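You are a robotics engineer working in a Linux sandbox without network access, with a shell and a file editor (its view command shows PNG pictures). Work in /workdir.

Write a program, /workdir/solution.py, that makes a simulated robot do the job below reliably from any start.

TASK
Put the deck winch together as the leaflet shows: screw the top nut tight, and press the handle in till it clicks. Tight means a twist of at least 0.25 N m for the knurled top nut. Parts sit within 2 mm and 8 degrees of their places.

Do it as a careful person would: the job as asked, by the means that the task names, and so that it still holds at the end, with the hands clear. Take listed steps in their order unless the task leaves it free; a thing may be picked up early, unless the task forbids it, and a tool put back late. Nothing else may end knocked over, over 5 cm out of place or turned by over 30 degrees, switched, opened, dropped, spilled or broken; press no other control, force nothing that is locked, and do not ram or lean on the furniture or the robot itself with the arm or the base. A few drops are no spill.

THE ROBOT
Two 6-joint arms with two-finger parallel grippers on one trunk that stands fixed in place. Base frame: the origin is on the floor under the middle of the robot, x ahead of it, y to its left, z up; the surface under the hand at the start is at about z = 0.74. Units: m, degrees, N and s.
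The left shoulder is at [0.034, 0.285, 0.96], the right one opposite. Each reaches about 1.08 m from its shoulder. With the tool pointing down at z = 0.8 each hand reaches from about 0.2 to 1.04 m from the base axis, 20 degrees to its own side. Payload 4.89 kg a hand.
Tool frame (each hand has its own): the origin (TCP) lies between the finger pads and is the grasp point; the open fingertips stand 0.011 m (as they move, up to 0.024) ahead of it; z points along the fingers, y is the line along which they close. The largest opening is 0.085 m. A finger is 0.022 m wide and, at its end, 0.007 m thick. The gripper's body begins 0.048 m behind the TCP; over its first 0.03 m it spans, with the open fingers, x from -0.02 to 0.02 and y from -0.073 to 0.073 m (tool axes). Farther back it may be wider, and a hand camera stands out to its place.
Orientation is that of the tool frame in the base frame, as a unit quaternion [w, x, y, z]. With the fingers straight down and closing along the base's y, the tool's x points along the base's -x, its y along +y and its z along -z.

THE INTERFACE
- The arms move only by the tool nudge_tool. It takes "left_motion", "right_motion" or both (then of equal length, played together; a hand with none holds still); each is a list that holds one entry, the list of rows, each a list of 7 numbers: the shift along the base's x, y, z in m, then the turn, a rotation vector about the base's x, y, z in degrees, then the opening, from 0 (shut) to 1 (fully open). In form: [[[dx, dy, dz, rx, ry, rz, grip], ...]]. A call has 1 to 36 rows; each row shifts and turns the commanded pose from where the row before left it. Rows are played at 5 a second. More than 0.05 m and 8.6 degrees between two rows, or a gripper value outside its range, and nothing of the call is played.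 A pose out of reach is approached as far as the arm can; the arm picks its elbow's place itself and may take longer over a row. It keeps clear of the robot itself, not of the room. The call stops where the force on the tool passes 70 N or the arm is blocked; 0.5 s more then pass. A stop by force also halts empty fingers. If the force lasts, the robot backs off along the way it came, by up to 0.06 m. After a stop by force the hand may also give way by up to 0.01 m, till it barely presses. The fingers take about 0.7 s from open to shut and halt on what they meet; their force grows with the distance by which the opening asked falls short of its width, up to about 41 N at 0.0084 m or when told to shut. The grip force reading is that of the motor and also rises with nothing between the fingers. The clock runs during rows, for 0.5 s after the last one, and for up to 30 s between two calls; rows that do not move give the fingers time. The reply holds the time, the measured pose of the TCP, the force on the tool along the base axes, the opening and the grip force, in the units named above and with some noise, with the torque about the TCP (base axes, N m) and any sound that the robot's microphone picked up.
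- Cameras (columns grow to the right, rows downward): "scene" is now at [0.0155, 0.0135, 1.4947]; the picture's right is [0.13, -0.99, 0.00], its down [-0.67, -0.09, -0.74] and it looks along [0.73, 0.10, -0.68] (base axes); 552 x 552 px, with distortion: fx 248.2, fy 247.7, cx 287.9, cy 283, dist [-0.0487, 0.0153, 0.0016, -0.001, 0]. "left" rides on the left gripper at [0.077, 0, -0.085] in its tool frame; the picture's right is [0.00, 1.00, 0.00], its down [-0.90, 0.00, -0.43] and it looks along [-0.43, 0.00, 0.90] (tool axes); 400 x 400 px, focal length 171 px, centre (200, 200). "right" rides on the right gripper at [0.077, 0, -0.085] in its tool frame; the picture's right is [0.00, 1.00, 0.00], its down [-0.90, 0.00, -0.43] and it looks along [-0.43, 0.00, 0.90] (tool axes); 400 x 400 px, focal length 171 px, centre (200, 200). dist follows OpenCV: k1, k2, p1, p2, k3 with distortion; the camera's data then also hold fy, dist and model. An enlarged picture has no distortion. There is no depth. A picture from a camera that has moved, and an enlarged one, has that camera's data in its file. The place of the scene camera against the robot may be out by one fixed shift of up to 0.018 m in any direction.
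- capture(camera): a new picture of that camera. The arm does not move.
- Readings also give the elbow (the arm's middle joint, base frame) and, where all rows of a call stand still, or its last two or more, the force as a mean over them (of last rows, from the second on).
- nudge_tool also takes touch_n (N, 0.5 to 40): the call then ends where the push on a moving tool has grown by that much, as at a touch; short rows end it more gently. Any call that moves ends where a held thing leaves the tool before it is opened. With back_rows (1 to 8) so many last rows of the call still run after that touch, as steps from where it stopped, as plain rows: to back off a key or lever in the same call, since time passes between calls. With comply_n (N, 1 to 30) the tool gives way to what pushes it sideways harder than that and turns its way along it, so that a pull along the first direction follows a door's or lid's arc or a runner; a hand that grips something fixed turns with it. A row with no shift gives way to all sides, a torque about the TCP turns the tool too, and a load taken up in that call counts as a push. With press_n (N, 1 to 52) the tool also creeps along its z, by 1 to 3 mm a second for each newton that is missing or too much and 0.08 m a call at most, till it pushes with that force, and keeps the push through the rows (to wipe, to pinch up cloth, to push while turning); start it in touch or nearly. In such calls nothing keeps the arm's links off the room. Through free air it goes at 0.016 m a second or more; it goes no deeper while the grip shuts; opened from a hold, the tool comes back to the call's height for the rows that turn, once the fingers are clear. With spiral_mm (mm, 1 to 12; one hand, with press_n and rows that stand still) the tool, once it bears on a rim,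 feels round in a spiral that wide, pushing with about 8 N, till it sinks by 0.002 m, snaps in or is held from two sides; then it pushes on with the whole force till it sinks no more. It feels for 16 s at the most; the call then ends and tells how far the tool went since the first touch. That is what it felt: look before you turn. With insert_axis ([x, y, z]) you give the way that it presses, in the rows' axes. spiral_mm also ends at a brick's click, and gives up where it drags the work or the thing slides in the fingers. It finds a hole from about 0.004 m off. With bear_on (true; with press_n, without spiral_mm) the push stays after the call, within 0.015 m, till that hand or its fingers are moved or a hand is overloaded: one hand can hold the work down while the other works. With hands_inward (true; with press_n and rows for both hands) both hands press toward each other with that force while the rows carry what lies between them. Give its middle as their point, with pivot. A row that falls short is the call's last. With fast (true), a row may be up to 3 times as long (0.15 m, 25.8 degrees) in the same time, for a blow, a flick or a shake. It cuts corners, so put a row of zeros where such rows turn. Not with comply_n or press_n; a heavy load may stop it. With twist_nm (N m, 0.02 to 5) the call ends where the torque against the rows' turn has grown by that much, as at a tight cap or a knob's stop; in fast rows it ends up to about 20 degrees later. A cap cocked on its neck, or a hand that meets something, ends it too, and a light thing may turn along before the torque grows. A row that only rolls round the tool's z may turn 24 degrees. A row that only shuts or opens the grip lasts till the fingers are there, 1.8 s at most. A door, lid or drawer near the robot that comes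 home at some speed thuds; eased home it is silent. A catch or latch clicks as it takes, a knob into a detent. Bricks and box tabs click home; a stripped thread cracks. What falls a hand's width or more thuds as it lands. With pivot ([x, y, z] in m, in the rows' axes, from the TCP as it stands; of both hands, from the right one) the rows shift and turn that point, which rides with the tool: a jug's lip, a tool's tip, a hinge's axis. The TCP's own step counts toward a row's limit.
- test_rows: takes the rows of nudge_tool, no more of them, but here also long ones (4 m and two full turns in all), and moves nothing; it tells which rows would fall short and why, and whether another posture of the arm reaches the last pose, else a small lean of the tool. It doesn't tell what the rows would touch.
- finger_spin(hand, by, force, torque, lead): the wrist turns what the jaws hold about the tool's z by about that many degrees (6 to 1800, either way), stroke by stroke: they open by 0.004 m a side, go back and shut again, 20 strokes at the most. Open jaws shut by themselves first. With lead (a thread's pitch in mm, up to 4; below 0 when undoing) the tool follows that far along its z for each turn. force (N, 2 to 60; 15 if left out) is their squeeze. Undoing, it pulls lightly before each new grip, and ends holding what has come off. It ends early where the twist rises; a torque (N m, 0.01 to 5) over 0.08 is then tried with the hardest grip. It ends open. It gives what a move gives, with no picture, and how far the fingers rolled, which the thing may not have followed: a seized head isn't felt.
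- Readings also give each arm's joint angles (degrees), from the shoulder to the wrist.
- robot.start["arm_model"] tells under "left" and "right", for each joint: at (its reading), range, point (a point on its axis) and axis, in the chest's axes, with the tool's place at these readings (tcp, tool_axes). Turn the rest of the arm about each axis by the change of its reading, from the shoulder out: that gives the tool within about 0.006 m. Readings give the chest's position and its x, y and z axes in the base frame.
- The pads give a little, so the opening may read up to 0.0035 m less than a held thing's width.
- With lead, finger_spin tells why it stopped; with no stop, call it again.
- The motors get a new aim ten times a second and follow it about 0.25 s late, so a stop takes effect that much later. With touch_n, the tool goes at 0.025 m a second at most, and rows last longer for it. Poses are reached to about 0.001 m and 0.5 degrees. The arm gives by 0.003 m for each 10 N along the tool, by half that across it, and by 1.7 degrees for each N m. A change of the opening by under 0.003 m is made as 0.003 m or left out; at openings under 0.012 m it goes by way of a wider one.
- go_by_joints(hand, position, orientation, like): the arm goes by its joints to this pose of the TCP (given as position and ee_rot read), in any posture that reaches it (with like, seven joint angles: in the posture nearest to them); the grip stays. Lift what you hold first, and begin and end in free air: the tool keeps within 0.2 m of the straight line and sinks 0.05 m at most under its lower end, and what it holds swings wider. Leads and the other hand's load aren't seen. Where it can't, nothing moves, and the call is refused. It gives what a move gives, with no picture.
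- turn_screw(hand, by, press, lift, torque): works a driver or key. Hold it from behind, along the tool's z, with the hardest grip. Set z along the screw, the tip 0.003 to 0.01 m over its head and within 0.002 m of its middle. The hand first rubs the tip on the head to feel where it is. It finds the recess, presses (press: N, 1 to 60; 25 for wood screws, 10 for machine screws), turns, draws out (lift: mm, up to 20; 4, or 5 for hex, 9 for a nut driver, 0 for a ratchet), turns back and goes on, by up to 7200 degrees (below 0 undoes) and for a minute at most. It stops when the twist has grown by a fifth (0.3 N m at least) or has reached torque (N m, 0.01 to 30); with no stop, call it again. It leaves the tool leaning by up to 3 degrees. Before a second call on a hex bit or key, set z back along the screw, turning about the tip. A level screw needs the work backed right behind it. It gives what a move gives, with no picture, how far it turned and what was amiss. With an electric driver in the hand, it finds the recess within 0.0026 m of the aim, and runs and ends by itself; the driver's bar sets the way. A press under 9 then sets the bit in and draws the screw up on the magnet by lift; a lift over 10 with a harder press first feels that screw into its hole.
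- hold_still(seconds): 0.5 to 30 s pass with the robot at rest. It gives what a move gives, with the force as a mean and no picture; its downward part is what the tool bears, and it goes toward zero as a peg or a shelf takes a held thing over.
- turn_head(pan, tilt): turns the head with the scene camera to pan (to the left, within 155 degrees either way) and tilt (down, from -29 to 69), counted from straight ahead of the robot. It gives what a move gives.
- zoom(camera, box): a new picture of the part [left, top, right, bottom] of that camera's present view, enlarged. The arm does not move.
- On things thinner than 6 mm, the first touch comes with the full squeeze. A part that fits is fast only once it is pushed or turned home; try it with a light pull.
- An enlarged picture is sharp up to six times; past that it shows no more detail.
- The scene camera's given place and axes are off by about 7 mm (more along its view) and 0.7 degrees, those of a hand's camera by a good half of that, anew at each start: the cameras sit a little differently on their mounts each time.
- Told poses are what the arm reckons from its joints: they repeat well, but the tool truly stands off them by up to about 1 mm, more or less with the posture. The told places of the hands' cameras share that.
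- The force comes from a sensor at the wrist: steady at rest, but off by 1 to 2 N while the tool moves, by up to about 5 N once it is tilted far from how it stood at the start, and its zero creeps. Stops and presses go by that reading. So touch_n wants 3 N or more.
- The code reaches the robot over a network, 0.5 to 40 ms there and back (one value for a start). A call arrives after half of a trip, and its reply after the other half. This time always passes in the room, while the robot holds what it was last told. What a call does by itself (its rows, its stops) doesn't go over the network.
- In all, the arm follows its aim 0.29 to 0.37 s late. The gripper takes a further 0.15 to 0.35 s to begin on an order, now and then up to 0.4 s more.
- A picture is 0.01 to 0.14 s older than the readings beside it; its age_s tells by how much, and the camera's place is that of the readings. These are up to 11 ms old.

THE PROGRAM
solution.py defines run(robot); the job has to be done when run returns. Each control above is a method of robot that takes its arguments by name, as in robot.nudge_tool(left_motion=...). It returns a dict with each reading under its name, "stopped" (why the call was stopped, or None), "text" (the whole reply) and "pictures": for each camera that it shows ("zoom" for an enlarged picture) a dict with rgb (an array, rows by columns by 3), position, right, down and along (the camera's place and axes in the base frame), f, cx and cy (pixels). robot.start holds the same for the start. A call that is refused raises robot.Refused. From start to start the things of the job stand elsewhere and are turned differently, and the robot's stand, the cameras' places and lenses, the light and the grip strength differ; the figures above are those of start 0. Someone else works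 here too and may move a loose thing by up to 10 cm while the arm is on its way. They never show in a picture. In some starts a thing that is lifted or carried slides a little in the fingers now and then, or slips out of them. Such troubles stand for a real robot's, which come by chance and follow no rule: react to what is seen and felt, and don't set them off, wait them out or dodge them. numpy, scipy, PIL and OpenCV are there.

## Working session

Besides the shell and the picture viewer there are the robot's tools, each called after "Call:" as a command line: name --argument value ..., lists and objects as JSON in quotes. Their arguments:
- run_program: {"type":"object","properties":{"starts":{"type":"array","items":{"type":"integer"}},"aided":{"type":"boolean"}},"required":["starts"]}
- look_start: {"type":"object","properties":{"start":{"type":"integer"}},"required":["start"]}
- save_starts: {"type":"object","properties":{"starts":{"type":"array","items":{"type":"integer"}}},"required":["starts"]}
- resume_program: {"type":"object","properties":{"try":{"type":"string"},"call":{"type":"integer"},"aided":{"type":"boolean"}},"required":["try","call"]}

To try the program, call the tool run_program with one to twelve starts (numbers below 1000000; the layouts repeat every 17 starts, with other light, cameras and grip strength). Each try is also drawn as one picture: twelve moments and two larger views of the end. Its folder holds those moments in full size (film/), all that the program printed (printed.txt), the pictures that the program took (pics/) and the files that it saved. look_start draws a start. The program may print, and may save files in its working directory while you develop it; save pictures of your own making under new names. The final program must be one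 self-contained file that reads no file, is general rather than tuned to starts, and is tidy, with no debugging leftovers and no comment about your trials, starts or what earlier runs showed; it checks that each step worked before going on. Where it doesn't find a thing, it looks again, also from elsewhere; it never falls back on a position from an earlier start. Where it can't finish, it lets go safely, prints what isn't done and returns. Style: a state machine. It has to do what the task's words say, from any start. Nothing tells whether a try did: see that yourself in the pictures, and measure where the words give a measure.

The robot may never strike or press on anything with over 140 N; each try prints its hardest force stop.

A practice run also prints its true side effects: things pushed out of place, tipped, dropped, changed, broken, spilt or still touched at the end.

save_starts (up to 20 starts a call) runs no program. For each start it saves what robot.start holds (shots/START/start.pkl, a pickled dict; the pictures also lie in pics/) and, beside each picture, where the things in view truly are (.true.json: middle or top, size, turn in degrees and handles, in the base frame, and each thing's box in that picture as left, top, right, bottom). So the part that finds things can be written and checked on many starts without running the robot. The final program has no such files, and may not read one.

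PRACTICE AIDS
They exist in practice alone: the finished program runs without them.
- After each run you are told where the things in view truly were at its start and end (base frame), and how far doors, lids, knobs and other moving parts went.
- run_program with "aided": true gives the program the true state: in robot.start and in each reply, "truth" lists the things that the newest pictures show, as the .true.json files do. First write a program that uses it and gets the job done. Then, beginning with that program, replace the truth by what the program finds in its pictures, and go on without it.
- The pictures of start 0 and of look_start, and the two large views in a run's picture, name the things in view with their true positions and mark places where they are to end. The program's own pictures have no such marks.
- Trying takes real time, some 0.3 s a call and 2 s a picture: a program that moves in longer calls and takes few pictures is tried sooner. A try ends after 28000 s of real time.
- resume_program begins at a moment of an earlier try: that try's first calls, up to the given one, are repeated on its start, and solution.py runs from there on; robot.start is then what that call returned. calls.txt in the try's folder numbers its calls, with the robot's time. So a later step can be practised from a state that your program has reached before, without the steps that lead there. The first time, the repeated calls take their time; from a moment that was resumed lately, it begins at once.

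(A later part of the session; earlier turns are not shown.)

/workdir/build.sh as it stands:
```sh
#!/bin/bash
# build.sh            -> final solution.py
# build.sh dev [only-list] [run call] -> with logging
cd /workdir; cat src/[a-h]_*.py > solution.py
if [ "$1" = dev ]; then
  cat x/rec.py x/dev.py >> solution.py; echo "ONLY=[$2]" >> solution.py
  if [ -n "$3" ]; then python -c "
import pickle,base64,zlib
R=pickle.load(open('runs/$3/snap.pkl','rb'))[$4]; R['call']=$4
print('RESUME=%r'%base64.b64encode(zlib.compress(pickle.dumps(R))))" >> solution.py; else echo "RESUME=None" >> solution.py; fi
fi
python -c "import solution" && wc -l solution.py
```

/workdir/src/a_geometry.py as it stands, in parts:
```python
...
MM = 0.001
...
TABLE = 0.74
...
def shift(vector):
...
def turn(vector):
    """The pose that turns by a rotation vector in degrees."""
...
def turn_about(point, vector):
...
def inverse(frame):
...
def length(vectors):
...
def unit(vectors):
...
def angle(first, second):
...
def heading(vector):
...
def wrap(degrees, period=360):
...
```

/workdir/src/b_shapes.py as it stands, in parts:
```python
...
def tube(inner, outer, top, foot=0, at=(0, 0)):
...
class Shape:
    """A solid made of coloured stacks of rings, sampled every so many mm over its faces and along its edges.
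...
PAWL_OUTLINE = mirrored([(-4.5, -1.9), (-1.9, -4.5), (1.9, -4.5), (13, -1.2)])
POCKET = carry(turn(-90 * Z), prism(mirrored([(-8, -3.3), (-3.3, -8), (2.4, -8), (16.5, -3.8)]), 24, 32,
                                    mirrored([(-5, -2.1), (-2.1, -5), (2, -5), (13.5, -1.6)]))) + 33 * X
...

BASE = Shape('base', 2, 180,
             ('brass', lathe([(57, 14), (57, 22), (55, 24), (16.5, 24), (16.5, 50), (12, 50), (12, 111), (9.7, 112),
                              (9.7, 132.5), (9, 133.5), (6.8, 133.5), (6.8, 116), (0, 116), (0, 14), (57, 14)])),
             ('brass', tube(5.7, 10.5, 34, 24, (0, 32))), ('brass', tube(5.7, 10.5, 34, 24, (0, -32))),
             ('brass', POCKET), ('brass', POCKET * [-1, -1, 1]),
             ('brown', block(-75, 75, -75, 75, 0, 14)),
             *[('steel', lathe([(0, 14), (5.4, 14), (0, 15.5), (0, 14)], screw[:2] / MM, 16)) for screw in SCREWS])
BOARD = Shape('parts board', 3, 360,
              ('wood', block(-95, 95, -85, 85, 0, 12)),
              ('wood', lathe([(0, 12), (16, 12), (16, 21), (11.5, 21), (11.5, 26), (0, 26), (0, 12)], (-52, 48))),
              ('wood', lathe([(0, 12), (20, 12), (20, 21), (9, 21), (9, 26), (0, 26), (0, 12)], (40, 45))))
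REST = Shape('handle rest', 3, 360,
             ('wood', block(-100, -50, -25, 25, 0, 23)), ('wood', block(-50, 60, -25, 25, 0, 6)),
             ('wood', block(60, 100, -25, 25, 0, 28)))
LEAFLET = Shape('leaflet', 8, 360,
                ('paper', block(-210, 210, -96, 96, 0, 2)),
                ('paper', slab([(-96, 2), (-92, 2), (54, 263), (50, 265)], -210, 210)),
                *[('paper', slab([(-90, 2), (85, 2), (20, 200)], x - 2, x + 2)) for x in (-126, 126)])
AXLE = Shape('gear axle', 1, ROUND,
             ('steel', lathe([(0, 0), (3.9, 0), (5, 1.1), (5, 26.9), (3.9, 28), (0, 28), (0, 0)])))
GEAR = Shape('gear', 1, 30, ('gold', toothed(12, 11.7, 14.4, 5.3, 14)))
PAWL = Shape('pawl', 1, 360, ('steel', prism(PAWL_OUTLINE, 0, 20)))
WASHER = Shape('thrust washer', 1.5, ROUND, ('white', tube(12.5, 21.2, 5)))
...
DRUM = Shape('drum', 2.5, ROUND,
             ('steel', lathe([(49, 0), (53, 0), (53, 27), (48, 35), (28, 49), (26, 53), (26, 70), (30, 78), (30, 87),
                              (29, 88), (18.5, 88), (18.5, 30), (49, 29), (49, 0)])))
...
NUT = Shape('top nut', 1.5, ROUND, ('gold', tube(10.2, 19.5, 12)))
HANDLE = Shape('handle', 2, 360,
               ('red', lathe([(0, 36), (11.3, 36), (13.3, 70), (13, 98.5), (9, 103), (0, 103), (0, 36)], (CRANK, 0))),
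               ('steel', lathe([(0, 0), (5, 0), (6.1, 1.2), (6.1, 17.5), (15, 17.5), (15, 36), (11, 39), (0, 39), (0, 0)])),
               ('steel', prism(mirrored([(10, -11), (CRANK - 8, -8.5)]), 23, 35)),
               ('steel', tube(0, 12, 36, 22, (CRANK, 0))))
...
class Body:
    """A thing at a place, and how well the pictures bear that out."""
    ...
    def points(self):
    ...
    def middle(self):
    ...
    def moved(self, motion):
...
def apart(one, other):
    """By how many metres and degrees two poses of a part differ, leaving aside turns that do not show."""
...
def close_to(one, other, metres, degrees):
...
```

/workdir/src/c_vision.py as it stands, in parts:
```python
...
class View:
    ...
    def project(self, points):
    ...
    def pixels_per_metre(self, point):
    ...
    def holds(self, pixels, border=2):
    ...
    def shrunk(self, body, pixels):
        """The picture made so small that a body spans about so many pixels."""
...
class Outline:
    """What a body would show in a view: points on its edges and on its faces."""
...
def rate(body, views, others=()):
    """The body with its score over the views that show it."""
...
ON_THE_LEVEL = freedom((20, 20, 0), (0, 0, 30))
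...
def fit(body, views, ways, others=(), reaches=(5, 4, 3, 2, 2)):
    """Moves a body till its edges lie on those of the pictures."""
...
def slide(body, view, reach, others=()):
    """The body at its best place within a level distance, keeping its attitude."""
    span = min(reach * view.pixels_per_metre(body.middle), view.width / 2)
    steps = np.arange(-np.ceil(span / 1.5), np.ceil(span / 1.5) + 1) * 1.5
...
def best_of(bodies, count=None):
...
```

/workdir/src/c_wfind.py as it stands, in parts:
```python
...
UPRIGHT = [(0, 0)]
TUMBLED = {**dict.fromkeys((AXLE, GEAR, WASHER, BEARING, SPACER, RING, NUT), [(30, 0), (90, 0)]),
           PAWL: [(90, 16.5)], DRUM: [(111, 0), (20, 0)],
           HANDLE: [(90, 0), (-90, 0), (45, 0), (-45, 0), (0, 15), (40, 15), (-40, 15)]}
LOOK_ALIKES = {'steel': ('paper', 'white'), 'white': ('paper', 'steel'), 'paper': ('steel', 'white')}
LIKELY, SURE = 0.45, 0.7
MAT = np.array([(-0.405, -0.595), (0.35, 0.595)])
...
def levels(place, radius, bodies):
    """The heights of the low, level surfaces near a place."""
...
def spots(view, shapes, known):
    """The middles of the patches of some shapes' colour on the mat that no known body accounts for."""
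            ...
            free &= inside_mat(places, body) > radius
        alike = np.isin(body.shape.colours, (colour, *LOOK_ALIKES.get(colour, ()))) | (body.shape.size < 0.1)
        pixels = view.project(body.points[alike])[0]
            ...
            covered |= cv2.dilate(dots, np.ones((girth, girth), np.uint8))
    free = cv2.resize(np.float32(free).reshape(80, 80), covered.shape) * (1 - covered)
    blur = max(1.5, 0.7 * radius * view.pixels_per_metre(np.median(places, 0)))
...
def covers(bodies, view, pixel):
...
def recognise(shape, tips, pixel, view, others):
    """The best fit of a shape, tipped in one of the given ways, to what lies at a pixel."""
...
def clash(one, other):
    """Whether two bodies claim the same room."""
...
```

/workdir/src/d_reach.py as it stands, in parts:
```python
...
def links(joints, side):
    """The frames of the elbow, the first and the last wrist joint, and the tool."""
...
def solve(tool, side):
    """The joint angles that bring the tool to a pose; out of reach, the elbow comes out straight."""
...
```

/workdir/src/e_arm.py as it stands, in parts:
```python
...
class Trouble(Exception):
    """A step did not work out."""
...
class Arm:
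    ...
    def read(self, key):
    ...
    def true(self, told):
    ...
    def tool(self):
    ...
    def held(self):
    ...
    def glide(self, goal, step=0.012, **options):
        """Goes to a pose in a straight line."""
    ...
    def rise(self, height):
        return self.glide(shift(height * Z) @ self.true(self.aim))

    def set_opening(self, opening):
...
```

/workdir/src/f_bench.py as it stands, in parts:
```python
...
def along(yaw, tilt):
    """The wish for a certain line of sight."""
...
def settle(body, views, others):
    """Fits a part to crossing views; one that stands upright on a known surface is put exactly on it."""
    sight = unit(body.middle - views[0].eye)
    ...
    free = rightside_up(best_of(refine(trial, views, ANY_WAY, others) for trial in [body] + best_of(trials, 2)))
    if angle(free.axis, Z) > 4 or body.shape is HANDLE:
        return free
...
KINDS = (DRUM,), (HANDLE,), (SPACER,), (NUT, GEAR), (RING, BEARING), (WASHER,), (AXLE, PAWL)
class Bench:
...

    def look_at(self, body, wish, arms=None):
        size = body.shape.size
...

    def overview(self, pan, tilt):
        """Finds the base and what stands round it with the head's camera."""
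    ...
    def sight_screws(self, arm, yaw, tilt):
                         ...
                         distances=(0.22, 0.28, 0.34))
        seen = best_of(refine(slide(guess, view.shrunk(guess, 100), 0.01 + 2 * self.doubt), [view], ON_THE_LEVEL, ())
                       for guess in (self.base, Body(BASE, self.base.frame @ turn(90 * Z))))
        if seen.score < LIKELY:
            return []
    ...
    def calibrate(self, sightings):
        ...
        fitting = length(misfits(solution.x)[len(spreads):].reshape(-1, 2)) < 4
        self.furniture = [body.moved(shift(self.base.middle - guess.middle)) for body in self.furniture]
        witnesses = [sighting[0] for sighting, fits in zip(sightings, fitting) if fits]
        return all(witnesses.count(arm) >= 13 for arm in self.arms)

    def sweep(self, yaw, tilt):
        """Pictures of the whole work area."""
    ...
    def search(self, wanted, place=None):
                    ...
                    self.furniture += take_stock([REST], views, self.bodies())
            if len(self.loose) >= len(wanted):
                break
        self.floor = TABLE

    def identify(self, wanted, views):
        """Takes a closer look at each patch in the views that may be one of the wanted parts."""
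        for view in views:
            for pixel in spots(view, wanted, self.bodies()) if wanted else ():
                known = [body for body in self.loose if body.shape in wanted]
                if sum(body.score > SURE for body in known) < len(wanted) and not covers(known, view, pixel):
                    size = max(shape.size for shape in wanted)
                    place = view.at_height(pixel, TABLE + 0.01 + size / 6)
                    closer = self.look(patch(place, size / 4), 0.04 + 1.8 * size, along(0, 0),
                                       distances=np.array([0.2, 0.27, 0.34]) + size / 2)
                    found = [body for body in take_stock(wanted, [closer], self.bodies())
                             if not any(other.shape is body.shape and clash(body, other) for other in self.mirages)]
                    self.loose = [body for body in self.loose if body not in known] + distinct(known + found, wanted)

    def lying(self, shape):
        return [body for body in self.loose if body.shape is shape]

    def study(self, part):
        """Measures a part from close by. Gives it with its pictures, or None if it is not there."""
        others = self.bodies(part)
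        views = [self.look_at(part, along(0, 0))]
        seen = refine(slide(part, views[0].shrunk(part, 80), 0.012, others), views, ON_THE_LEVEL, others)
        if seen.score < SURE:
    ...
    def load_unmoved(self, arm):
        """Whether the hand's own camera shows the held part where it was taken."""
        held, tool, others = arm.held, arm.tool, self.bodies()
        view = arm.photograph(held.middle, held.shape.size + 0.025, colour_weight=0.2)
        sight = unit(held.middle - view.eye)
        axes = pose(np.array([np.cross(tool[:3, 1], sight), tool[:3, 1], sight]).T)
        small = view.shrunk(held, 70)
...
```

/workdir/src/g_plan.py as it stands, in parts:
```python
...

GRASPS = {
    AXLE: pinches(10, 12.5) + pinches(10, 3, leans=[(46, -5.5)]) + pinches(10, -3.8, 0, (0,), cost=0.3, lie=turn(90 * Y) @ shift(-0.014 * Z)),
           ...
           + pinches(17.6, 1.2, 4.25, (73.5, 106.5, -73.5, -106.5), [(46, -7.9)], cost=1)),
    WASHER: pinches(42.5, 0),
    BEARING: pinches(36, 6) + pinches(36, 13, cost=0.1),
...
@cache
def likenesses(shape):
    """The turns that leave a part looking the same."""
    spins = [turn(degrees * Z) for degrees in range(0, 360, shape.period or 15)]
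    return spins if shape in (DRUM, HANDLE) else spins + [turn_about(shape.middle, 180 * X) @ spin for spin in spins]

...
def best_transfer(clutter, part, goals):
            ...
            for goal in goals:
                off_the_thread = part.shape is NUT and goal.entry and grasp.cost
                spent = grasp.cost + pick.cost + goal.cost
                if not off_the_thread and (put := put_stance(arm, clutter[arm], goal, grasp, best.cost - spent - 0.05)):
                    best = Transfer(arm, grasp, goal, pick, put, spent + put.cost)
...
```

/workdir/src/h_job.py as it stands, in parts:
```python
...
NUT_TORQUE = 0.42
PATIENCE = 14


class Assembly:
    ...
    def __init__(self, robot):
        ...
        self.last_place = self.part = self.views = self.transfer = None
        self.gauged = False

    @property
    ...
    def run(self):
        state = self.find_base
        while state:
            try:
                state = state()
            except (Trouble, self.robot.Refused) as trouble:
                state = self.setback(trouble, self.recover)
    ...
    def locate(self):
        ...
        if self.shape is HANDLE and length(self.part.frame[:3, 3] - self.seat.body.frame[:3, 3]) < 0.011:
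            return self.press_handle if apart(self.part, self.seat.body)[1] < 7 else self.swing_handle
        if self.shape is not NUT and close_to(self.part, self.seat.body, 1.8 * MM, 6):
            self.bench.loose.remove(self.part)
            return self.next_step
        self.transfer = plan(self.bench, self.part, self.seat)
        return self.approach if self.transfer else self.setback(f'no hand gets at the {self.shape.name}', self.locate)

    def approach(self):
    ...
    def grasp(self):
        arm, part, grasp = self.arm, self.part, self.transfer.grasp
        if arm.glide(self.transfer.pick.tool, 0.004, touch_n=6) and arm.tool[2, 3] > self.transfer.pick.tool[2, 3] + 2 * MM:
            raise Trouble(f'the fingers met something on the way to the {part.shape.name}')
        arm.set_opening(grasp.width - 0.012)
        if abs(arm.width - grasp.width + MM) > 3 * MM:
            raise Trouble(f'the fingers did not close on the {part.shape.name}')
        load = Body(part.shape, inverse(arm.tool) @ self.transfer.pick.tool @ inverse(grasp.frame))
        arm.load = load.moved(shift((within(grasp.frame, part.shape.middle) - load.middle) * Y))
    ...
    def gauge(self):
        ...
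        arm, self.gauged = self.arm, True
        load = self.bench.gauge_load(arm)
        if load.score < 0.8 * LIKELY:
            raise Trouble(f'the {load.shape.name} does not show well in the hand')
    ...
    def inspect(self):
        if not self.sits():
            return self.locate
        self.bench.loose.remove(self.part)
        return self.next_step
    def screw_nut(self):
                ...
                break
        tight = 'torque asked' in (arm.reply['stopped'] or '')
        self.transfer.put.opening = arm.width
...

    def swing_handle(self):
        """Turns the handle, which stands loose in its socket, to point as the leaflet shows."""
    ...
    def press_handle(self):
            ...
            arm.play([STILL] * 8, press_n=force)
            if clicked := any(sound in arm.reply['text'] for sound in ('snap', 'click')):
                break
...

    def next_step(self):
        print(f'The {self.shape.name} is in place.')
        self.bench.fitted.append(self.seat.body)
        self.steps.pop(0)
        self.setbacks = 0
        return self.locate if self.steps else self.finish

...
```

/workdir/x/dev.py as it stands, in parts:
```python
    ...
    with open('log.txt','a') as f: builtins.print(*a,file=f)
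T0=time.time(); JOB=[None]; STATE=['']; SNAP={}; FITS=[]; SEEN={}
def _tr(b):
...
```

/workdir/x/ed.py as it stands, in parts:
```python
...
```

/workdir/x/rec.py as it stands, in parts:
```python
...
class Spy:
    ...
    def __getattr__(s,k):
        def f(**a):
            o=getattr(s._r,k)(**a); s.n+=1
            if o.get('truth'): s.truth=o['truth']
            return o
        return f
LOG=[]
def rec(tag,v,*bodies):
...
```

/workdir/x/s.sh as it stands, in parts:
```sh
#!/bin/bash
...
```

View /workdir/v/a.png

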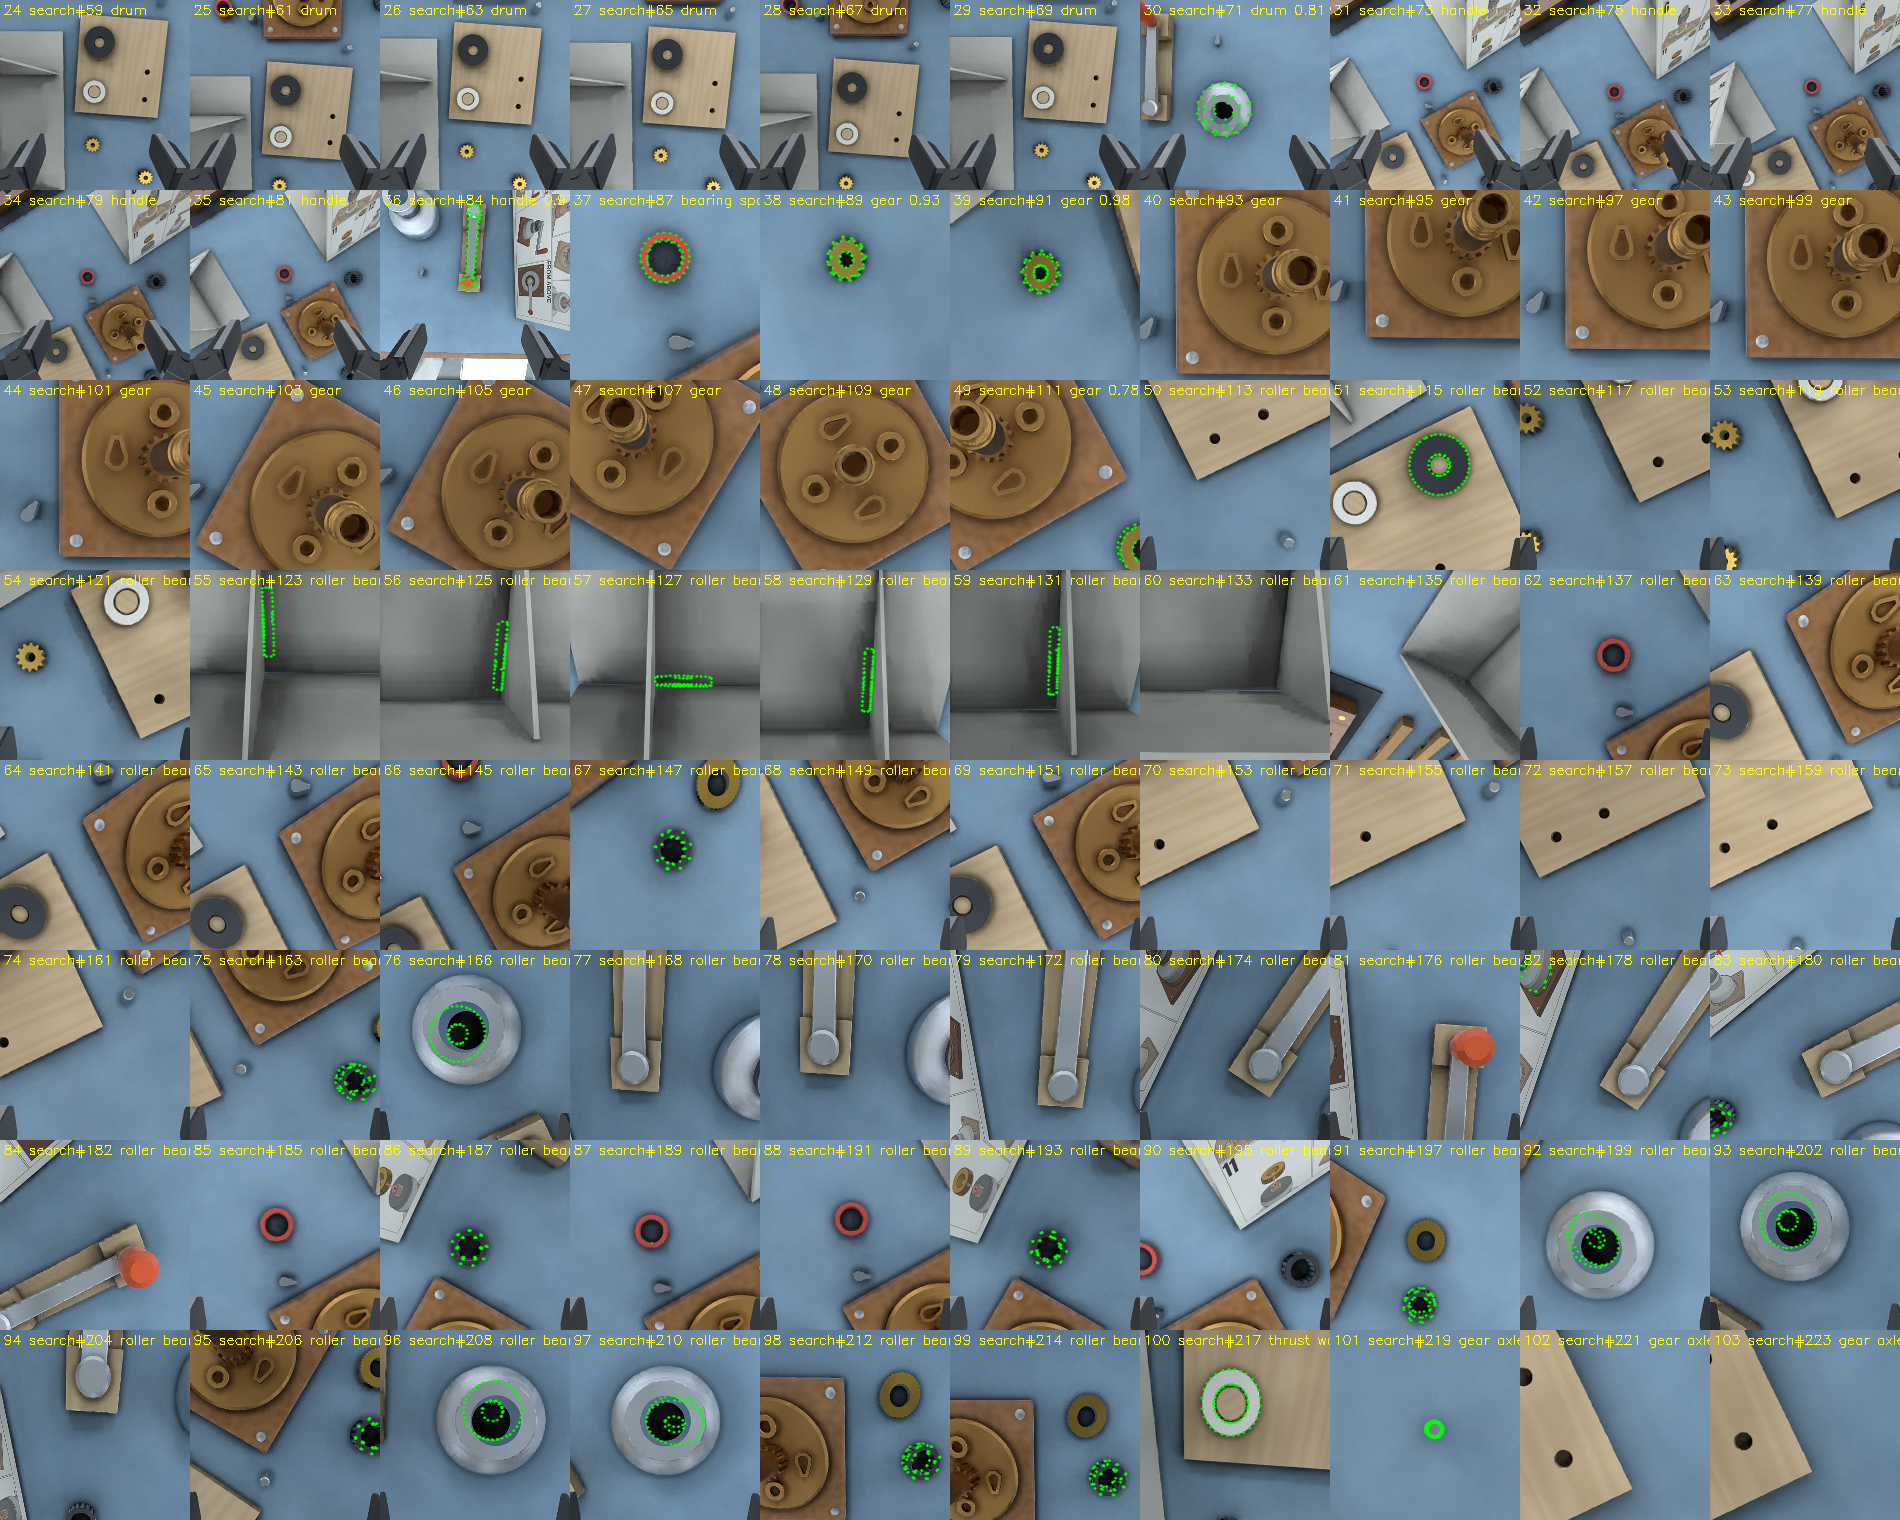

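```bash
cd /workdir && cat > x/o2.py <<'E'
__name__='x'
exec(open('/workdir/x/lv.py').read())
for s in sys.argv[1:]:
    L=pickle.load(open(f'runs/012_start{s}/log.pkl','rb'))
    i0=[i for i,l in enumerate(L) if l['tag'].startswith('locate')][0]
    K=[Body(SH[n],f,sc) for n,f,sc in L[i0]['known']]
    fal=sorted([(round(sc,2),n[:6],int(angle(f[:3,2],Z))) for l in L[24:i0] for n,f,sc in l['bodies'] if min(length(Body(SH[n],f).middle-k.middle) for k in K if k.shape.name==n)>.012])[::-1][:5]
    print(s,'false close-ups',fal)
    views=[lview(l)[0] for l in L[12:24]]
    known=[k for k in K if k.shape in(BASE,BOARD,LEAFLET,REST)]
    for kind in KINDS:
        t=time.time(); R=[]
        for v in views:
            for px in spots(v,kind,known):
                tr=[i for i,k in enumerate(K) if k.shape in kind and covers([k],v,px)]
                sc=max(recognise(sh,UPRIGHT,px,v,known).score for sh in kind)
                R.append((sc,tr))
        print('  ',kind[0].name,len(R),'%.0fs'%(time.time()-t),' '.join('%.2f%s'%(a,'*%d'%b[0] if b else '') for a,b in sorted(R)[::-1][:16]))
        known+=[k for k in K if k.shape in kind]
E
python x/o2.py 1 6 > /tmp/a & python x/o2.py 9 14 > /tmp/b; wait; cat /tmp/a /tmp/b
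```

```text
1 false close-ups [(0.51, 'top ri', 0), (0.5, 'top ri', 0), (0.49, 'top ri', 91), (0.49, 'top ri', 36), (0.49, 'top ri', 9)]
   drum 12 1s 0.74*5 0.74*5 0.74*5 0.19 0.16 0.15 0.11 0.09 0.03 0.01 0.00*5 0.00
9 false close-ups [(0.69, 'top ri', 0), (0.65, 'top ri', 88), (0.65, 'top ri', 87), (0.62, 'top ri', 91), (0.6, 'top ri', 0)]
   drum 20 1s 0.80*5 0.78*5 0.78*5 0.77*5 0.60*5 0.57*5 0.29 0.23 0.22 0.17 0.13 0.13 0.11 0.10 0.08 0.08
   handle 16 3s 0.90*6 0.90*6 0.90*6 0.86*6 0.85*6 0.85*6 0.85*6 0.84*6 0.84*6 0.45 0.35 0.31 0.30 0.30 0.29 0.29
   bearing spacer 9 0s 1.12*7 1.11*7 1.11*7 1.10*7 0.40*7 0.22*7 0.17 0.10 0.08
   top nut 36 2s 0.97*8 0.97*8 0.96*8 0.96*8 0.94*8 0.94*8 0.93*8 0.93*8 0.92*8 0.91*8 0.53*8 0.51*9 0.51*10 0.50*10 0.50*9 0.50*10
   top ring 55 3s 0.98*11 0.98*11 0.98*11 0.98*11 0.98*11 0.98*11 0.98*11 0.97*11 0.97*11 0.97*11 0.97*11 0.88*11 0.82*11 0.81*11 0.81*11 0.80*11
   thrust washer 22 1s 1.10*14 1.10*14 1.09*14 1.09*14 1.04*14 1.02*14 1.02*14 1.01*14 1.01*14 1.01*14 1.00*14 1.00*14 0.99*14 0.97*14 0.32*14 0.22*14
   gear axle 55 5s 0.82*17 0.82*18 0.78*15 0.78*15 0.76*15 0.76*15 0.74*16 0.74*16 0.72*16 0.72*16 0.70*17 0.67*16 0.66*15 0.41 0.41 0.40
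14 false close-ups [(0.67, 'top ri', 0), (0.66, 'roller', 97), (0.63, 'top ri', 0), (0.62, 'top ri', 0), (0.61, 'top ri', 88)]
   drum 23 1s 0.87*5 0.86*5 0.85*5 0.83*5 0.80*5 0.79*5 0.28 0.20 0.19 0.18 0.17 0.16 0.14 0.13*5 0.12 0.12
   handle 16 3s 0.91*6 0.91*6 0.90*6 0.90*6 0.88*6 0.88*6 0.88*6 0.87*6 0.45 0.43 0.35 0.31 0.30 0.23 0.21 0.13
   bearing spacer 12 0s 1.06*7 1.06*7 1.05*7 1.05*7 0.94*7 0.92*7 0.92*7 0.39*7 0.30*7 0.11 0.09*7 0.08
   top nut 36 2s 1.06*13 1.05*13 1.05*13 1.04*13 1.04*13 1.04*13 1.01*13 1.01*13 0.99*13 0.99*13 0.99*13 0.99*13 0.44*14 0.44*14 0.44*14 0.44*14
   top ring 60 3s 0.97*16 0.97*16 0.97*16 0.95*16 0.95*16 0.94*16 0.94*16 0.93*16 0.92*16 0.92*16 0.92*16 0.63*17 0.61*17 0.61*18 0.59*18 0.59*18
   thrust washer 23 1s 1.05*8 1.05*8 1.04*8 1.04*8 1.04*8 1.04*8 1.02*8 1.01*8 1.00*8 1.00*8 0.98*8 0.97*8 0.93*8 0.93*8 0.91*8 0.91*8
   gear axle 55 6s 0.84*9 0.84*9 0.83*9 0.83*9 0.83*9 0.83*9 0.83*12 0.82*12 0.82*12 0.79*11 0.72*9 0.70*11 0.69*10 0.69*10 0.62*10 0.62*10Traceback (most recent call last):
  File "/workdir/x/o2.py", line 16, in <module>
    sc=max(recognise(sh,UPRIGHT,px,v,known).score for sh in kind)
  File "/workdir/x/o2.py", line 16, in <genexpr>
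    sc=max(recognise(sh,UPRIGHT,px,v,known).score for sh in kind)
           ~~~~~~~~~^^^^^^^^^^^^^^^^^^^^^^^
  File "src/c_wfind.py", line 82, in recognise
    slid = [slide(guess, small, 0.2 * shape.size, others) for guess in guesses]
            ~~~~~^^^^^^^^^^^^^^^^^^^^^^^^^^^^^^^^^^^^^^^^
  File "src/c_vision.py", line 250, in slide
    scores = Outline(body, view, others, 90).score(shifts, soft=True)
  File "src/c_vision.py", line 186, in score
    edges, colours = self.agreement(shifts, soft)
                     ~~~~~~~~~~~~~~^^^^^^^^^^^^^^
  File "src/c_vision.py", line 180, in agreement
    grain = sample(self.view.soft_grain if soft else self.view.grain, self.pixels[:, None] + shifts)
  File "src/c_vision.py", line 21, in sample
    return cv2.remap(image, pixels[..., 0], pixels[..., 1], cv2.INTER_LINEAR)
           ~~~~~~~~~^^^^^^^^^^^^^^^^^^^^^^^^^^^^^^^^^^^^^^^^^^^^^^^^^^^^^^^^^
cv2.error: OpenCV(4.12.0) /io/opencv/modules/imgproc/src/imgwarp.cpp:1713: error: (-215:Assertion failed) dst.cols < SHRT_MAX && dst.rows < SHRT_MAX && src.cols < SHRT_MAX && src.rows < SHRT_MAX in function 'remap'
```

```bash
cd /workdir && for s in 6 9; do grep "load\|left the tool\|heard" runs/012_start$s/log.txt | cut -c1-330; echo; done; for s in 1 2; do python - <<E
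import re,numpy as np
T=open('runs/012_start$s/log.txt').read()
E_=np.array([[float(x) for x in m.split()] for m in re.findall(r'nominal err \[(.*?)\]',T)])
print(len(E_),abs(E_).max(0),T.count('left the tool'),T.count('load False'))
E
done; sed -n 434,445p runs/012_start6/calls.txt | cut -c1-200; x/s.sh 012_start14 | tail -22 | head -12;  python x/lv.py 012_start6 'carry|gauge' 6 300
```

```text
   load True 0.81 [ 0.05 -0.39  0.04  0.08  0.45 -0.03] nominal err [ 0.2  0.3 -0.1] tt 0
   load True 0.85 [ 0.14 -0.35  0.1  -0.39  0.34 -0.08] nominal err [ 0.2 -0.4  0.5] tt 0
   load True 0.91 [ 0.34 -0.19  0.26 -0.24 -0.71 -0.31] nominal err [ 0.4  0.4 -0. ] tt 0
   load True 0.91 [ 0.27 -0.17  0.21 -0.26 -1.08  0.18] nominal err [-0.2  0.2 -0.4] tt 0
   load True 0.93 [ 0.57 -0.27  0.38 -0.69 -1.04 -0.56] nominal err [0.3 0.4 0. ] tt 0
   load False 0.24 [-0.04  0.34 -0.03 -0.54 -0.43  0.06] nominal err [-0.7  0.3 -0.3] tt 0
   load True 0.82 [-0.04 -0.07 -0.03 -0.34 -1.37 -0.17] nominal err [-0.4 -0.  -0.1] tt 0
   load True 0.78 [ 0.58 -0.11  0.39  0.26 -0.87  0.15] nominal err [-0.6  0.1  0.3] tt 0

   load True 0.69 [ 0.14 -0.26  0.1  -0.06  0.5   0.01] nominal err [-0.   1.1  0.4] tt 0
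   load True 0.79 [-0.2  -0.76 -0.15  1.42 -0.08  0.06] nominal err [ 0.2  1.6 -0.5] tt 0
   load True 0.88 [-0.07 -0.36 -0.05  0.18 -0.81  0.13] nominal err [ 0.6  1.6 -0.4] tt 0
   load True 0.82 [-0.31 -0.33 -0.23 -0.07 -0.53  0.02] nominal err [ 0.9  0.5 -0.1] tt 0
   load True 0.93 [-0.24 -0.25 -0.15  0.18 -0.97 -0.63] nominal err [-0.3  1.9 -0.4] tt 0
   load True 0.77 [-0.03 -0.16 -0.02 -0.38  0.35 -0.15] nominal err [ 0.   1.3 -0.3] tt 0

35 [1.3 0.7 2.2] 0 1
610 [1.1 1.1 1.1] 0 0
434 1023.4 s nudge_tool
435 1023.4 s zoom
436 1025.6 s nudge_tool
437 1029.8 s nudge_tool
438 1029.8 s zoom
439 1033.5 s nudge_tool
440 1035.5 s nudge_tool
441 1037.5 s nudge_tool
442 1043.2 s nudge_tool
443 1045.0 s nudge_tool
444 1046.4 s nudge_tool
445 1051.9 s nudge_tool
[940 t2581 r3226 c462] locate handle
   study handle 0.84 [ 740.1 -176.5  907.5] yaw -90 tilt 0 err [ 0.1  0.5 -0.5] tt 0
[945 t2598 r3245 c463] press_handle handle
   950 press_=20 [740.07 -97.81 918.72] F [-2.1  1.8 20.1] M [-0.01  0.16  0.07] w 0.0 40.9 
   951 press_=35 [739.98 -97.71 918.72] F [-4.   3.1 34. ] M [0.12 0.22 0.06] w 0.0 40.9 
   952 press_=45 [739.88 -97.71 918.72] F [-6.   4.5 44.3] M [0.17 0.28 0.08] w 0.0 40.4 
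   953 press_=52 [739.78 -97.71 918.62] F [-8.1  5.4 52.9] M [0.23 0.27 0.08] w 0.0 40.6 
   954 press_=52 [739.88 -97.72 918.62] F [-7.7  4.9 51.4] M [0.26 0.28 0.06] w 0.0 40.7 
   955 SHORT [ 28.  56.  38.  95.  90. -62.] [  0.1   -0.1  -29.4   -0.08   0.73  -0.08] F [0.2 0.  0. ] M [0.01 0.12 0.04] w 0.0 39.2 
Setback: the handle did not click in.
[955 t2627 r3282 c463] locate handle
   study handle 0.85 [ 740.2 -176.6  907.5] yaw -90 tilt 0 err [ 0.2  0.4 -0.5] tt 0
```

View /workdir/v/a.png

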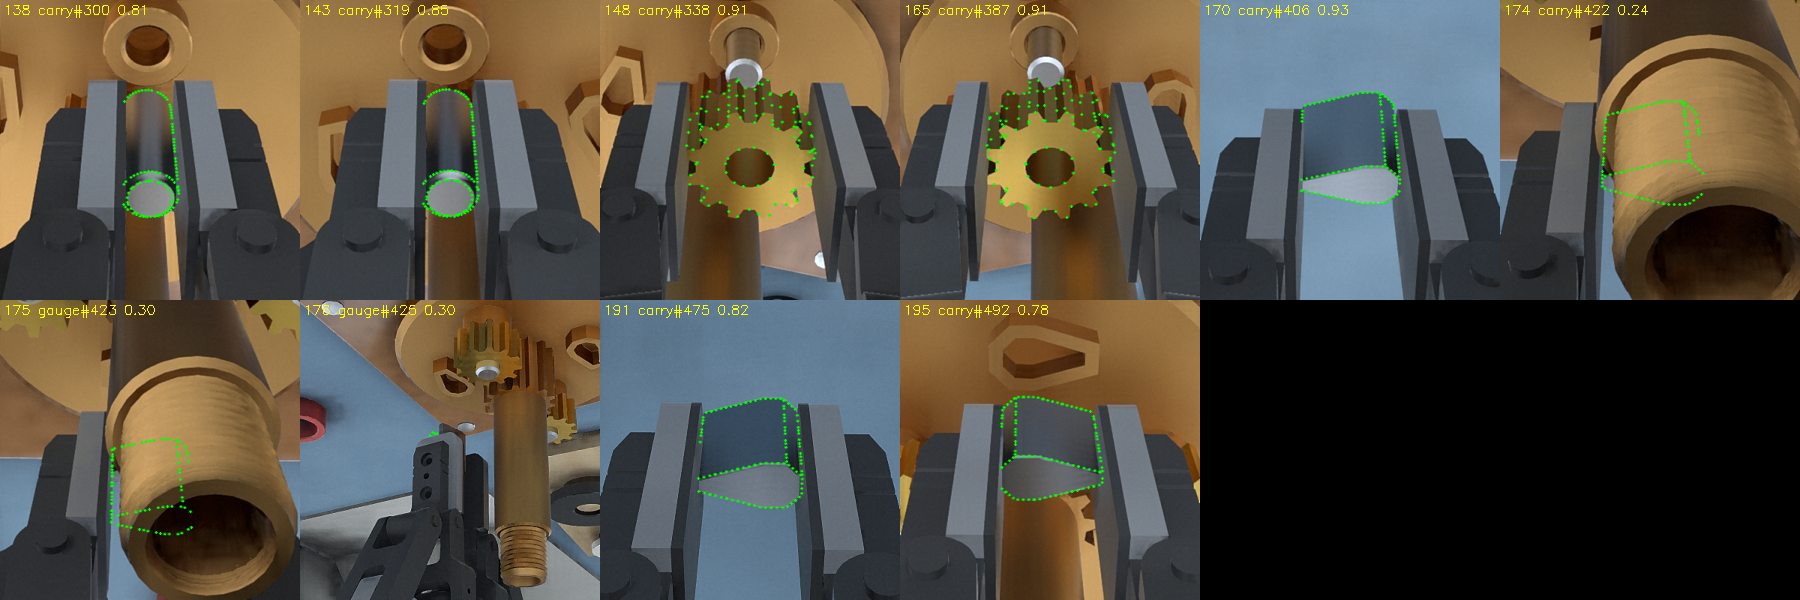

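```bash
cd /workdir && python - <<'E'
exec(open('x/ed.py').read())
sub(C,"view.pixels_per_metre(body.middle), view.width / 2)","view.pixels_per_metre(body.middle), 90)")
sub(W,"LOOK_ALIKES = {'steel': ('paper', 'white'), 'white': ('paper', 'steel'), 'paper': ('steel', 'white')}\n","GREYS = ('black', 'steel', 'white', 'paper')\n")
between(W,"        alike = np.isin(","    free = cv2.resize",'''        compact = body.shape.size < 0.1 or body.shape is DRUM
        pixels = view.project(body.points[compact | np.isin(body.shape.colours, GREYS if colour in GREYS else colour)])[0]
        if len(pixels := np.int32(pixels[view.holds(pixels, 0)])):
            dots = np.zeros_like(covered)
            dots[pixels[:, 1], pixels[:, 0]] = 1
            if compact:
                cv2.fillConvexPoly(dots, cv2.convexHull(pixels), 1)
            girth = 2 * int(min(body.shape.spacing * view.pixels_per_metre(body.middle), 20)) + 5
            covered |= cv2.dilate(dots, np.ones((girth, girth), np.uint8))
''')
between(F,"    def identify(","    def lying(",'''    def identify(self, wanted, views):
        """Takes a closer look at the patches in the views that are most like the wanted parts, till all are found."""
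        visited = []
        for tipped in False, True:
            missing = self.missing(wanted)
            leads = [recognise(shape, TUMBLED[shape] if tipped else UPRIGHT, pixel, view, self.bodies())
                     for view in views if missing for pixel in spots(view, missing, self.bodies()) for shape in set(missing)]
            most_looks = len(visited) + len(missing) + 2
            for lead in sorted(leads, key=lambda lead: -lead.score):
                size, missing = lead.shape.size, self.missing(wanted)
                taken = visited + [body.middle for body in self.loose if body.shape in wanted]
                if (lead.shape in missing and lead.score > (0.3 if tipped else 0.38) and len(visited) < most_looks
                        and all(length((lead.middle - place)[:2]) > min(size / 3, 0.03) for place in taken)):
                    visited.append(lead.middle)
                    closer = self.look_at(lead, along(0, 0), margin=0.04 + size / 2)
                    self.loose += [body for body in take_stock(missing, [closer], self.bodies())
                                   if not any(other.shape is body.shape and clash(body, other) for other in self.mirages)]

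    def missing(self, wanted):
        return [shape for shape in dict.fromkeys(wanted) for _ in range(wanted.count(shape) - len(self.lying(shape)))]

''')
sub(F,"            if len(self.loose) >= len(wanted):\n","            if not self.missing(wanted):\n")
between(F,"    def look_at(","    def overview(",'''    def look_at(self, body, wish, margin=0.04):
        size = body.shape.size
        return self.look(body.points, size + margin, wish, without=[body], distances=np.array([0.16, 0.23, 0.31]) + size / 2)

''')
sub(F,'''        self.furniture = [body.moved(shift(self.base.middle - guess.middle)) for body in self.furniture]
        witnesses''','''        self.furniture = [body.moved(shift(self.base.middle - guess.middle)) for body in self.furniture]
        views, yaw = {sighting[1] for sighting in sightings}, heading(self.base.frame[:3, 0])
        frames = [shift(self.base.frame[:3, 3]) @ turn(wrap(yaw + quarter, 180) * Z) for quarter in (0, 90)]
        self.base = Body(BASE, best_of(rate(Body(SEATS, frame), views) for frame in frames).frame)
        witnesses''')
sub(F,'''        seen = best_of(refine(slide(guess, view.shrunk(guess, 100), 0.01 + 2 * self.doubt), [view], ON_THE_LEVEL, ())
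                       for guess in (self.base, Body(BASE, self.base.frame @ turn(90 * Z))))
''','''        seen = refine(slide(self.base, view.shrunk(self.base, 100), 0.01 + 2 * self.doubt), [view], ON_THE_LEVEL, ())
''')
sub(B,'''BASE = Shape('base', 2, 180,''','''BOSSES_AND_POCKETS = [('brass', piece * [side, side, 1]) for piece in (tube(5.7, 10.5, 34, 24, (0, 32)), POCKET) for side in (1, -1)]
SEATS = Shape('seats', 1, 180, *BOSSES_AND_POCKETS)
BASE = Shape('base', 2, 180,''')
sub(B,'''             ('brass', tube(5.7, 10.5, 34, 24, (0, 32))), ('brass', tube(5.7, 10.5, 34, 24, (0, -32))),
             ('brass', POCKET), ('brass', POCKET * [-1, -1, 1]),
             ('brown',''','''             *BOSSES_AND_POCKETS, ('brown',''')
between(F,"    if angle(free.axis, Z) > 4","KINDS =",'''    up = free.frame[2, :3]
    on_its_flank = turn(np.sign(up[1]) * (90 + PAWL_TAPER) * Z)[:3, 0] if body.shape is PAWL else up * [1, 1, 0]
    for resting, tolerance in (free.axis, 4), (free.frame[:3, :3] @ on_its_flank, 8):
        if angle(resting, Z) < tolerance and body.shape is not HANDLE:
            level = free.moved(turn_about(free.middle, unit(np.cross(resting, Z)) * angle(resting, Z)))
            drop = min(levels(free.middle, body.shape.size / 2, others) - level.points[:, 2].min(), key=abs)
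            return fit(level.moved(shift(drop * Z * (abs(drop) < 2 * MM))), views, ON_THE_LEVEL, others)
    return free


''')
sub(F,"one that stands upright on a known surface is put exactly on it","one that stands or lies on a known surface is put exactly on it")
sub(B,"POCKET = carry","PAWL_TAPER = 16.5\nPOCKET = carry")
sub(W,"PAWL: [(90, 16.5)]","PAWL: [(90, PAWL_TAPER)]")
sub(F,'''        sight = unit(held.middle - view.eye)
''','''        if Outline(held, view, others).share < 0.4:
            return True
        sight = unit(held.middle - view.eye)
''')
sub(F,'''"""Whether the hand's own camera shows the held part where it was taken."""''','''"""Whether, as far as the hand's own camera can tell, the held part sits as it was taken."""''')
between(G,"GRASPS = {","    WASHER: pinches",'''LOW_LEANS = ((0, 0), (0, 7.5), (20, -4), (20, 7.5), (35, -6))
PAWL_ON_FLANK = turn(PAWL_TAPER * Y) @ on_its_side(90, 10)
GRASPS = {
    AXLE: (pinches(10, 12.5) + pinches(10, 6, leans=[(32, -6.3), (44, -5.5)], cost=0.5)
           + pinches(10, -3.8, 0, [0], LOW_LEANS, 0.3, turn(90 * Z) @ on_its_side(90, 14))
           + pinches(28, -3.8, 0, [0], LOW_LEANS, 0.4, on_its_side(90, 14))),
    GEAR: pinches(28.2, 2.5, azimuths=[15]),
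    PAWL: (pinches(17.6, 10, 4.25, (90, -90)) + pinches(9, 8, 0, (0, 180), cost=0.5)
           + pinches(17.2, 2.8, 4.25, (73.5, 106.5, -73.5, -106.5), [(32, -7.9)], cost=1)
           + pinches(20, -3.8, 1, (0, 180), LOW_LEANS, 0.3, PAWL_ON_FLANK)
           + pinches(17.2, -4.2, 4, (90, -90), LOW_LEANS, 1, PAWL_ON_FLANK)),
''')
sub(E,'''        return self.glide(shift(height * Z) @ self.true(self.aim))
''','''        """Goes straight up; after a press, the first go is partly spent on easing the arm."""
        goal = shift(height * Z) @ self.true(self.aim)
        return self.glide(goal) and self.glide(goal)
''')
between(H,"        if arm.glide(self.transfer.pick.tool","        arm.set_opening(grasp.width",'''        tool = self.transfer.pick.tool
        if arm.glide(tool, 0.004, touch_n=6) and arm.tool[2, 3] > tool[2, 3] + 2 * MM:
            raise Trouble(f'the fingers met something on the way to the {part.shape.name}')
        if part.shape is PAWL and angle(part.axis, Z) > 80 and abs(part.axis @ tool[:3, 1]) < 0.5:
            arm.glide(shift(-3 * MM * Z) @ tool, MM / 2, touch_n=3)  # its thin tip lies flat on the bench
''')
sub(H,"inverse(arm.tool) @ self.transfer.pick.tool @ inverse(grasp.frame))","inverse(arm.tool) @ tool @ inverse(grasp.frame))")
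sub(H,'''        load = self.bench.gauge_load(arm)
''','''        if arm.load.shape is not HANDLE:
            self.bench.go(arm, shift(free_spot(self.bench, arm.held) + 0.08 * Z - arm.held.middle) @ arm.tool)
        load = self.bench.gauge_load(arm)
''')
sub(H,'''        if not self.sits():
            return self.locate
''','''        if not self.sits():
            return self.setback(f'the {self.shape.name} does not show in its seat', self.locate)
''')
sub(H,'''            return self.press_handle if apart(self.part, self.seat.body)[1] < 7 else self.swing_handle
        if self.shape is not NUT and close_to(self.part, self.seat.body, 1.8 * MM, 6):
            self.bench.loose.remove(self.part)
            return self.next_step
''','''            if apart(self.part, self.seat.body)[1] > 7:
                return self.swing_handle
            return self.next_step if self.fastened else self.press_handle
        if (self.fastened or self.shape is not NUT) and close_to(self.part, self.seat.body, 1.8 * MM, 6):
            return self.next_step
''')
sub(H,"        self.gauged = False\n","        self.gauged = self.fastened = False\n")
sub(H,'''        self.bench.loose.remove(self.part)
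        return self.next_step

    def screw_nut''','''        return self.next_step

    def screw_nut''')
between(H,"        tight = 'torque asked'","    def swing_handle",'''        self.fastened = 'torque asked' in (arm.reply['stopped'] or '')
        self.transfer.put.opening = arm.width
        self.let_go()
        return self.inspect if self.fastened else self.setback('the nut did not come tight', self.locate)

''')
between(H,"            if clicked := any","    def next_step",'''            self.fastened = any(sound in arm.reply['text'] for sound in ('snap', 'click'))
            if self.fastened:
                break
        arm.rise(HOVER + 0.01)
        return self.locate if self.fastened else self.setback('the handle did not click in', self.locate)

''')
sub(H,'''        self.bench.fitted.append(self.seat.body)
        self.steps.pop(0)
        self.setbacks = 0
''','''        self.bench.loose.remove(self.part)
        self.bench.fitted.append(self.seat.body)
        self.steps.pop(0)
        self.setbacks, self.fastened = 0, False
''')
sub(H,'''        while state:
            try:
                state = state()
''','''        for turns in itertools.count():
            if not state:
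                break
            try:
                state = state() if turns < MOST_TURNS else self.finish()
''')
sub(H,"PATIENCE = 14\n","PATIENCE = 12\nMOST_TURNS = 400\n")
# dev: watchdog, log of drops
sub('x/rec.py',"            if o.get('truth'): s.truth=o['truth']\n","""            if o.get('truth'): s.truth=o['truth']
            if 'left the tool' in (o.get('stopped') or ''): print('   DROP',s.n,o['stopped'][:40],o['left_position'],o['right_position'],o['left_gripper_width'],o['right_gripper_width'])
            if time.time()-T0>LIMIT: raise RuntimeError('watchdog')
""")
sub('x/dev.py',"T0=time.time();","LIMIT=1900; T0=time.time();")
E
./build.sh dev && cat > x/o3.py <<'E'
__name__='x'
exec(open('/workdir/x/lv.py').read())
for s in (1,6,9,14):
    L=pickle.load(open(f'runs/012_start{s}/log.pkl','rb')); S=pickle.load(open(f'runs/012_start{s}/snap.pkl','rb'))[30]
    views=[]
    for l in L[:12]:
        v=lview(l)[0]; k=int(l['arm']=='right'); a=S['arms'][k]; v.frame=a['stand']@links(solve(l['told'],1-2*k)+a['joint_errors'],1-2*k)[-1]@a['mount']; views.append(v)
    print(s,[round(rate(Body(SEATS,shift(S['base'][:3,3])@turn(y*Z)),views).score,2) for y in (0,90)])
E
python x/o3.py
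cat > x/pl.py <<'E'
# offline bench from a snapshot
__name__='x'
exec(open('/workdir/x/lv.py').read())
class Fake:
    class Refused(Exception): pass
def job_from(run,call=None):
    S=pickle.load(open(f'runs/{run}/snap.pkl','rb')); R=S[call] if call else [x for x in S.values() if x['state']=='locate'][0]
    r=Fake(); r.start={**R['arms'][0]['reply'],'pictures':{h:dict(rgb=np.zeros((400,400,3),np.uint8),f=171.4,cx=200,cy=200) for h in('left','right')}}
    job=Assembly(r); b=job.bench
    b.base=Body(BASE,R['base']); b.furniture,b.loose,b.fitted,b.mirages=[[Body(SH[n],f,s) for n,f,s in x] for x in R['lists']]; b.doubt,b.floor=R['df']
    for a,d in zip(b.arms,R['arms']): a.__dict__.update(d)
    job.steps=STEPS[-R['n']:]; return job
def show(t): return 'NONE' if not t else '%s pick %.0f put %.0f w %.1f cost %.2f %.2f %.2f goal %.1f'%(t.arm.name,angle(t.pick.tool[:3,2],-Z),angle(t.put.tool[:3,2],-Z),t.grasp.width/MM,t.grasp.cost,t.pick.cost,t.put.cost,t.goal.cost)
def chain(job,part,seat):
    out=[]
    for _ in range(5):
        t0=time.time(); t=plan(job.bench,part,seat); out.append(show(t)+' %.0fs'%(time.time()-t0))
        if not t or not t.goal.cost or t.goal.entry: break
        if part in job.bench.loose: job.bench.loose.remove(part)
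        part=t.goal.body
    return ' | '.join(out)
E
python - <<'E'
exec(open('/workdir/x/pl.py').read())
for run,call,yaw in (('012_start9',396,31),('012_start6',461,-145)):
    job=job_from(run,call); p=[b for b in job.bench.lying(PAWL) if angle(b.axis,Z)>45][0]; job.bench.loose.remove(p)
    q=Body(PAWL,shift(p.middle)@turn(yaw*Z)@PAWL_ON_FLANK); q=q.moved(shift(np.r_[(p.middle-q.middle)[:2],TABLE-q.points[:,2].min()]))
    print(apart(p,q),q.frame[2,:3],chain(job,q,job.seat))
    q=Body(AXLE,shift([p.middle[0],p.middle[1],.745])@turn(yaw*Z)@on_its_side(90,14)); job.bench.fitted=[]
    print(chain(job,q,STEPS[0].goal(job.bench.base)))
E
```

```text
1814 solution.py
1 [0.73, 0.35]
6 [0.68, 0.34]
9 [0.68, 0.35]
14 [0.68, 0.32]
(np.float64(0.00033608399788576104), np.float64(0.6182784946759909)) [-0.284  0.959  0.   ] right pick 35 put 35 w 20.0 cost 1.08 0.86 0.26 goal 3.9 7s | left pick 35 put 55 w 17.2 cost 1.78 0.14 0.95 goal 0.0 0s
left pick 55 put 5 w 28.0 cost 1.18 1.43 0.22 goal 4.0 9s | left pick 35 put 55 w 10.0 cost 1.08 0.00 0.30 goal 1.6 2s | left pick 0 put 0 w 10.0 cost 0.17 0.00 0.41 goal 0.0 1s
(np.float64(0.0022385714610115848), np.float64(0.8072382883238447)) [-0.284  0.959  0.   ] right pick 35 put 35 w 20.0 cost 1.08 0.16 0.00 goal 5.5 6s | left pick 35 put 55 w 17.2 cost 1.78 0.29 0.14 goal 2.3 3s | left pick 0 put 0 w 17.6 cost 0.00 0.02 1.25 goal 0.0 0s
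left pick 35 put 55 w 10.0 cost 1.08 1.23 0.06 goal 1.6 2s | left pick 0 put 0 w 10.0 cost 0.17 0.01 0.42 goal 0.0 1s
```

```bash
cd /workdir && python - <<'E'
exec(open('x/ed.py').read())
sub(G,'''                off_the_thread = part.shape is NUT and goal.entry and grasp.cost
''','''                too_poor = goal.entry and grasp.cost > POOREST_FOR_SEATING.get(part.shape, np.inf)
''')
sub(G,"if not off_the_thread and","if not too_poor and")
sub(G,"\n\n@cache\ndef likenesses","POOREST_FOR_SEATING = {NUT: 0, PAWL: 0.99}\n\n\n@cache\ndef likenesses")
E
./build.sh dev
```

```text
1815 solution.py
```

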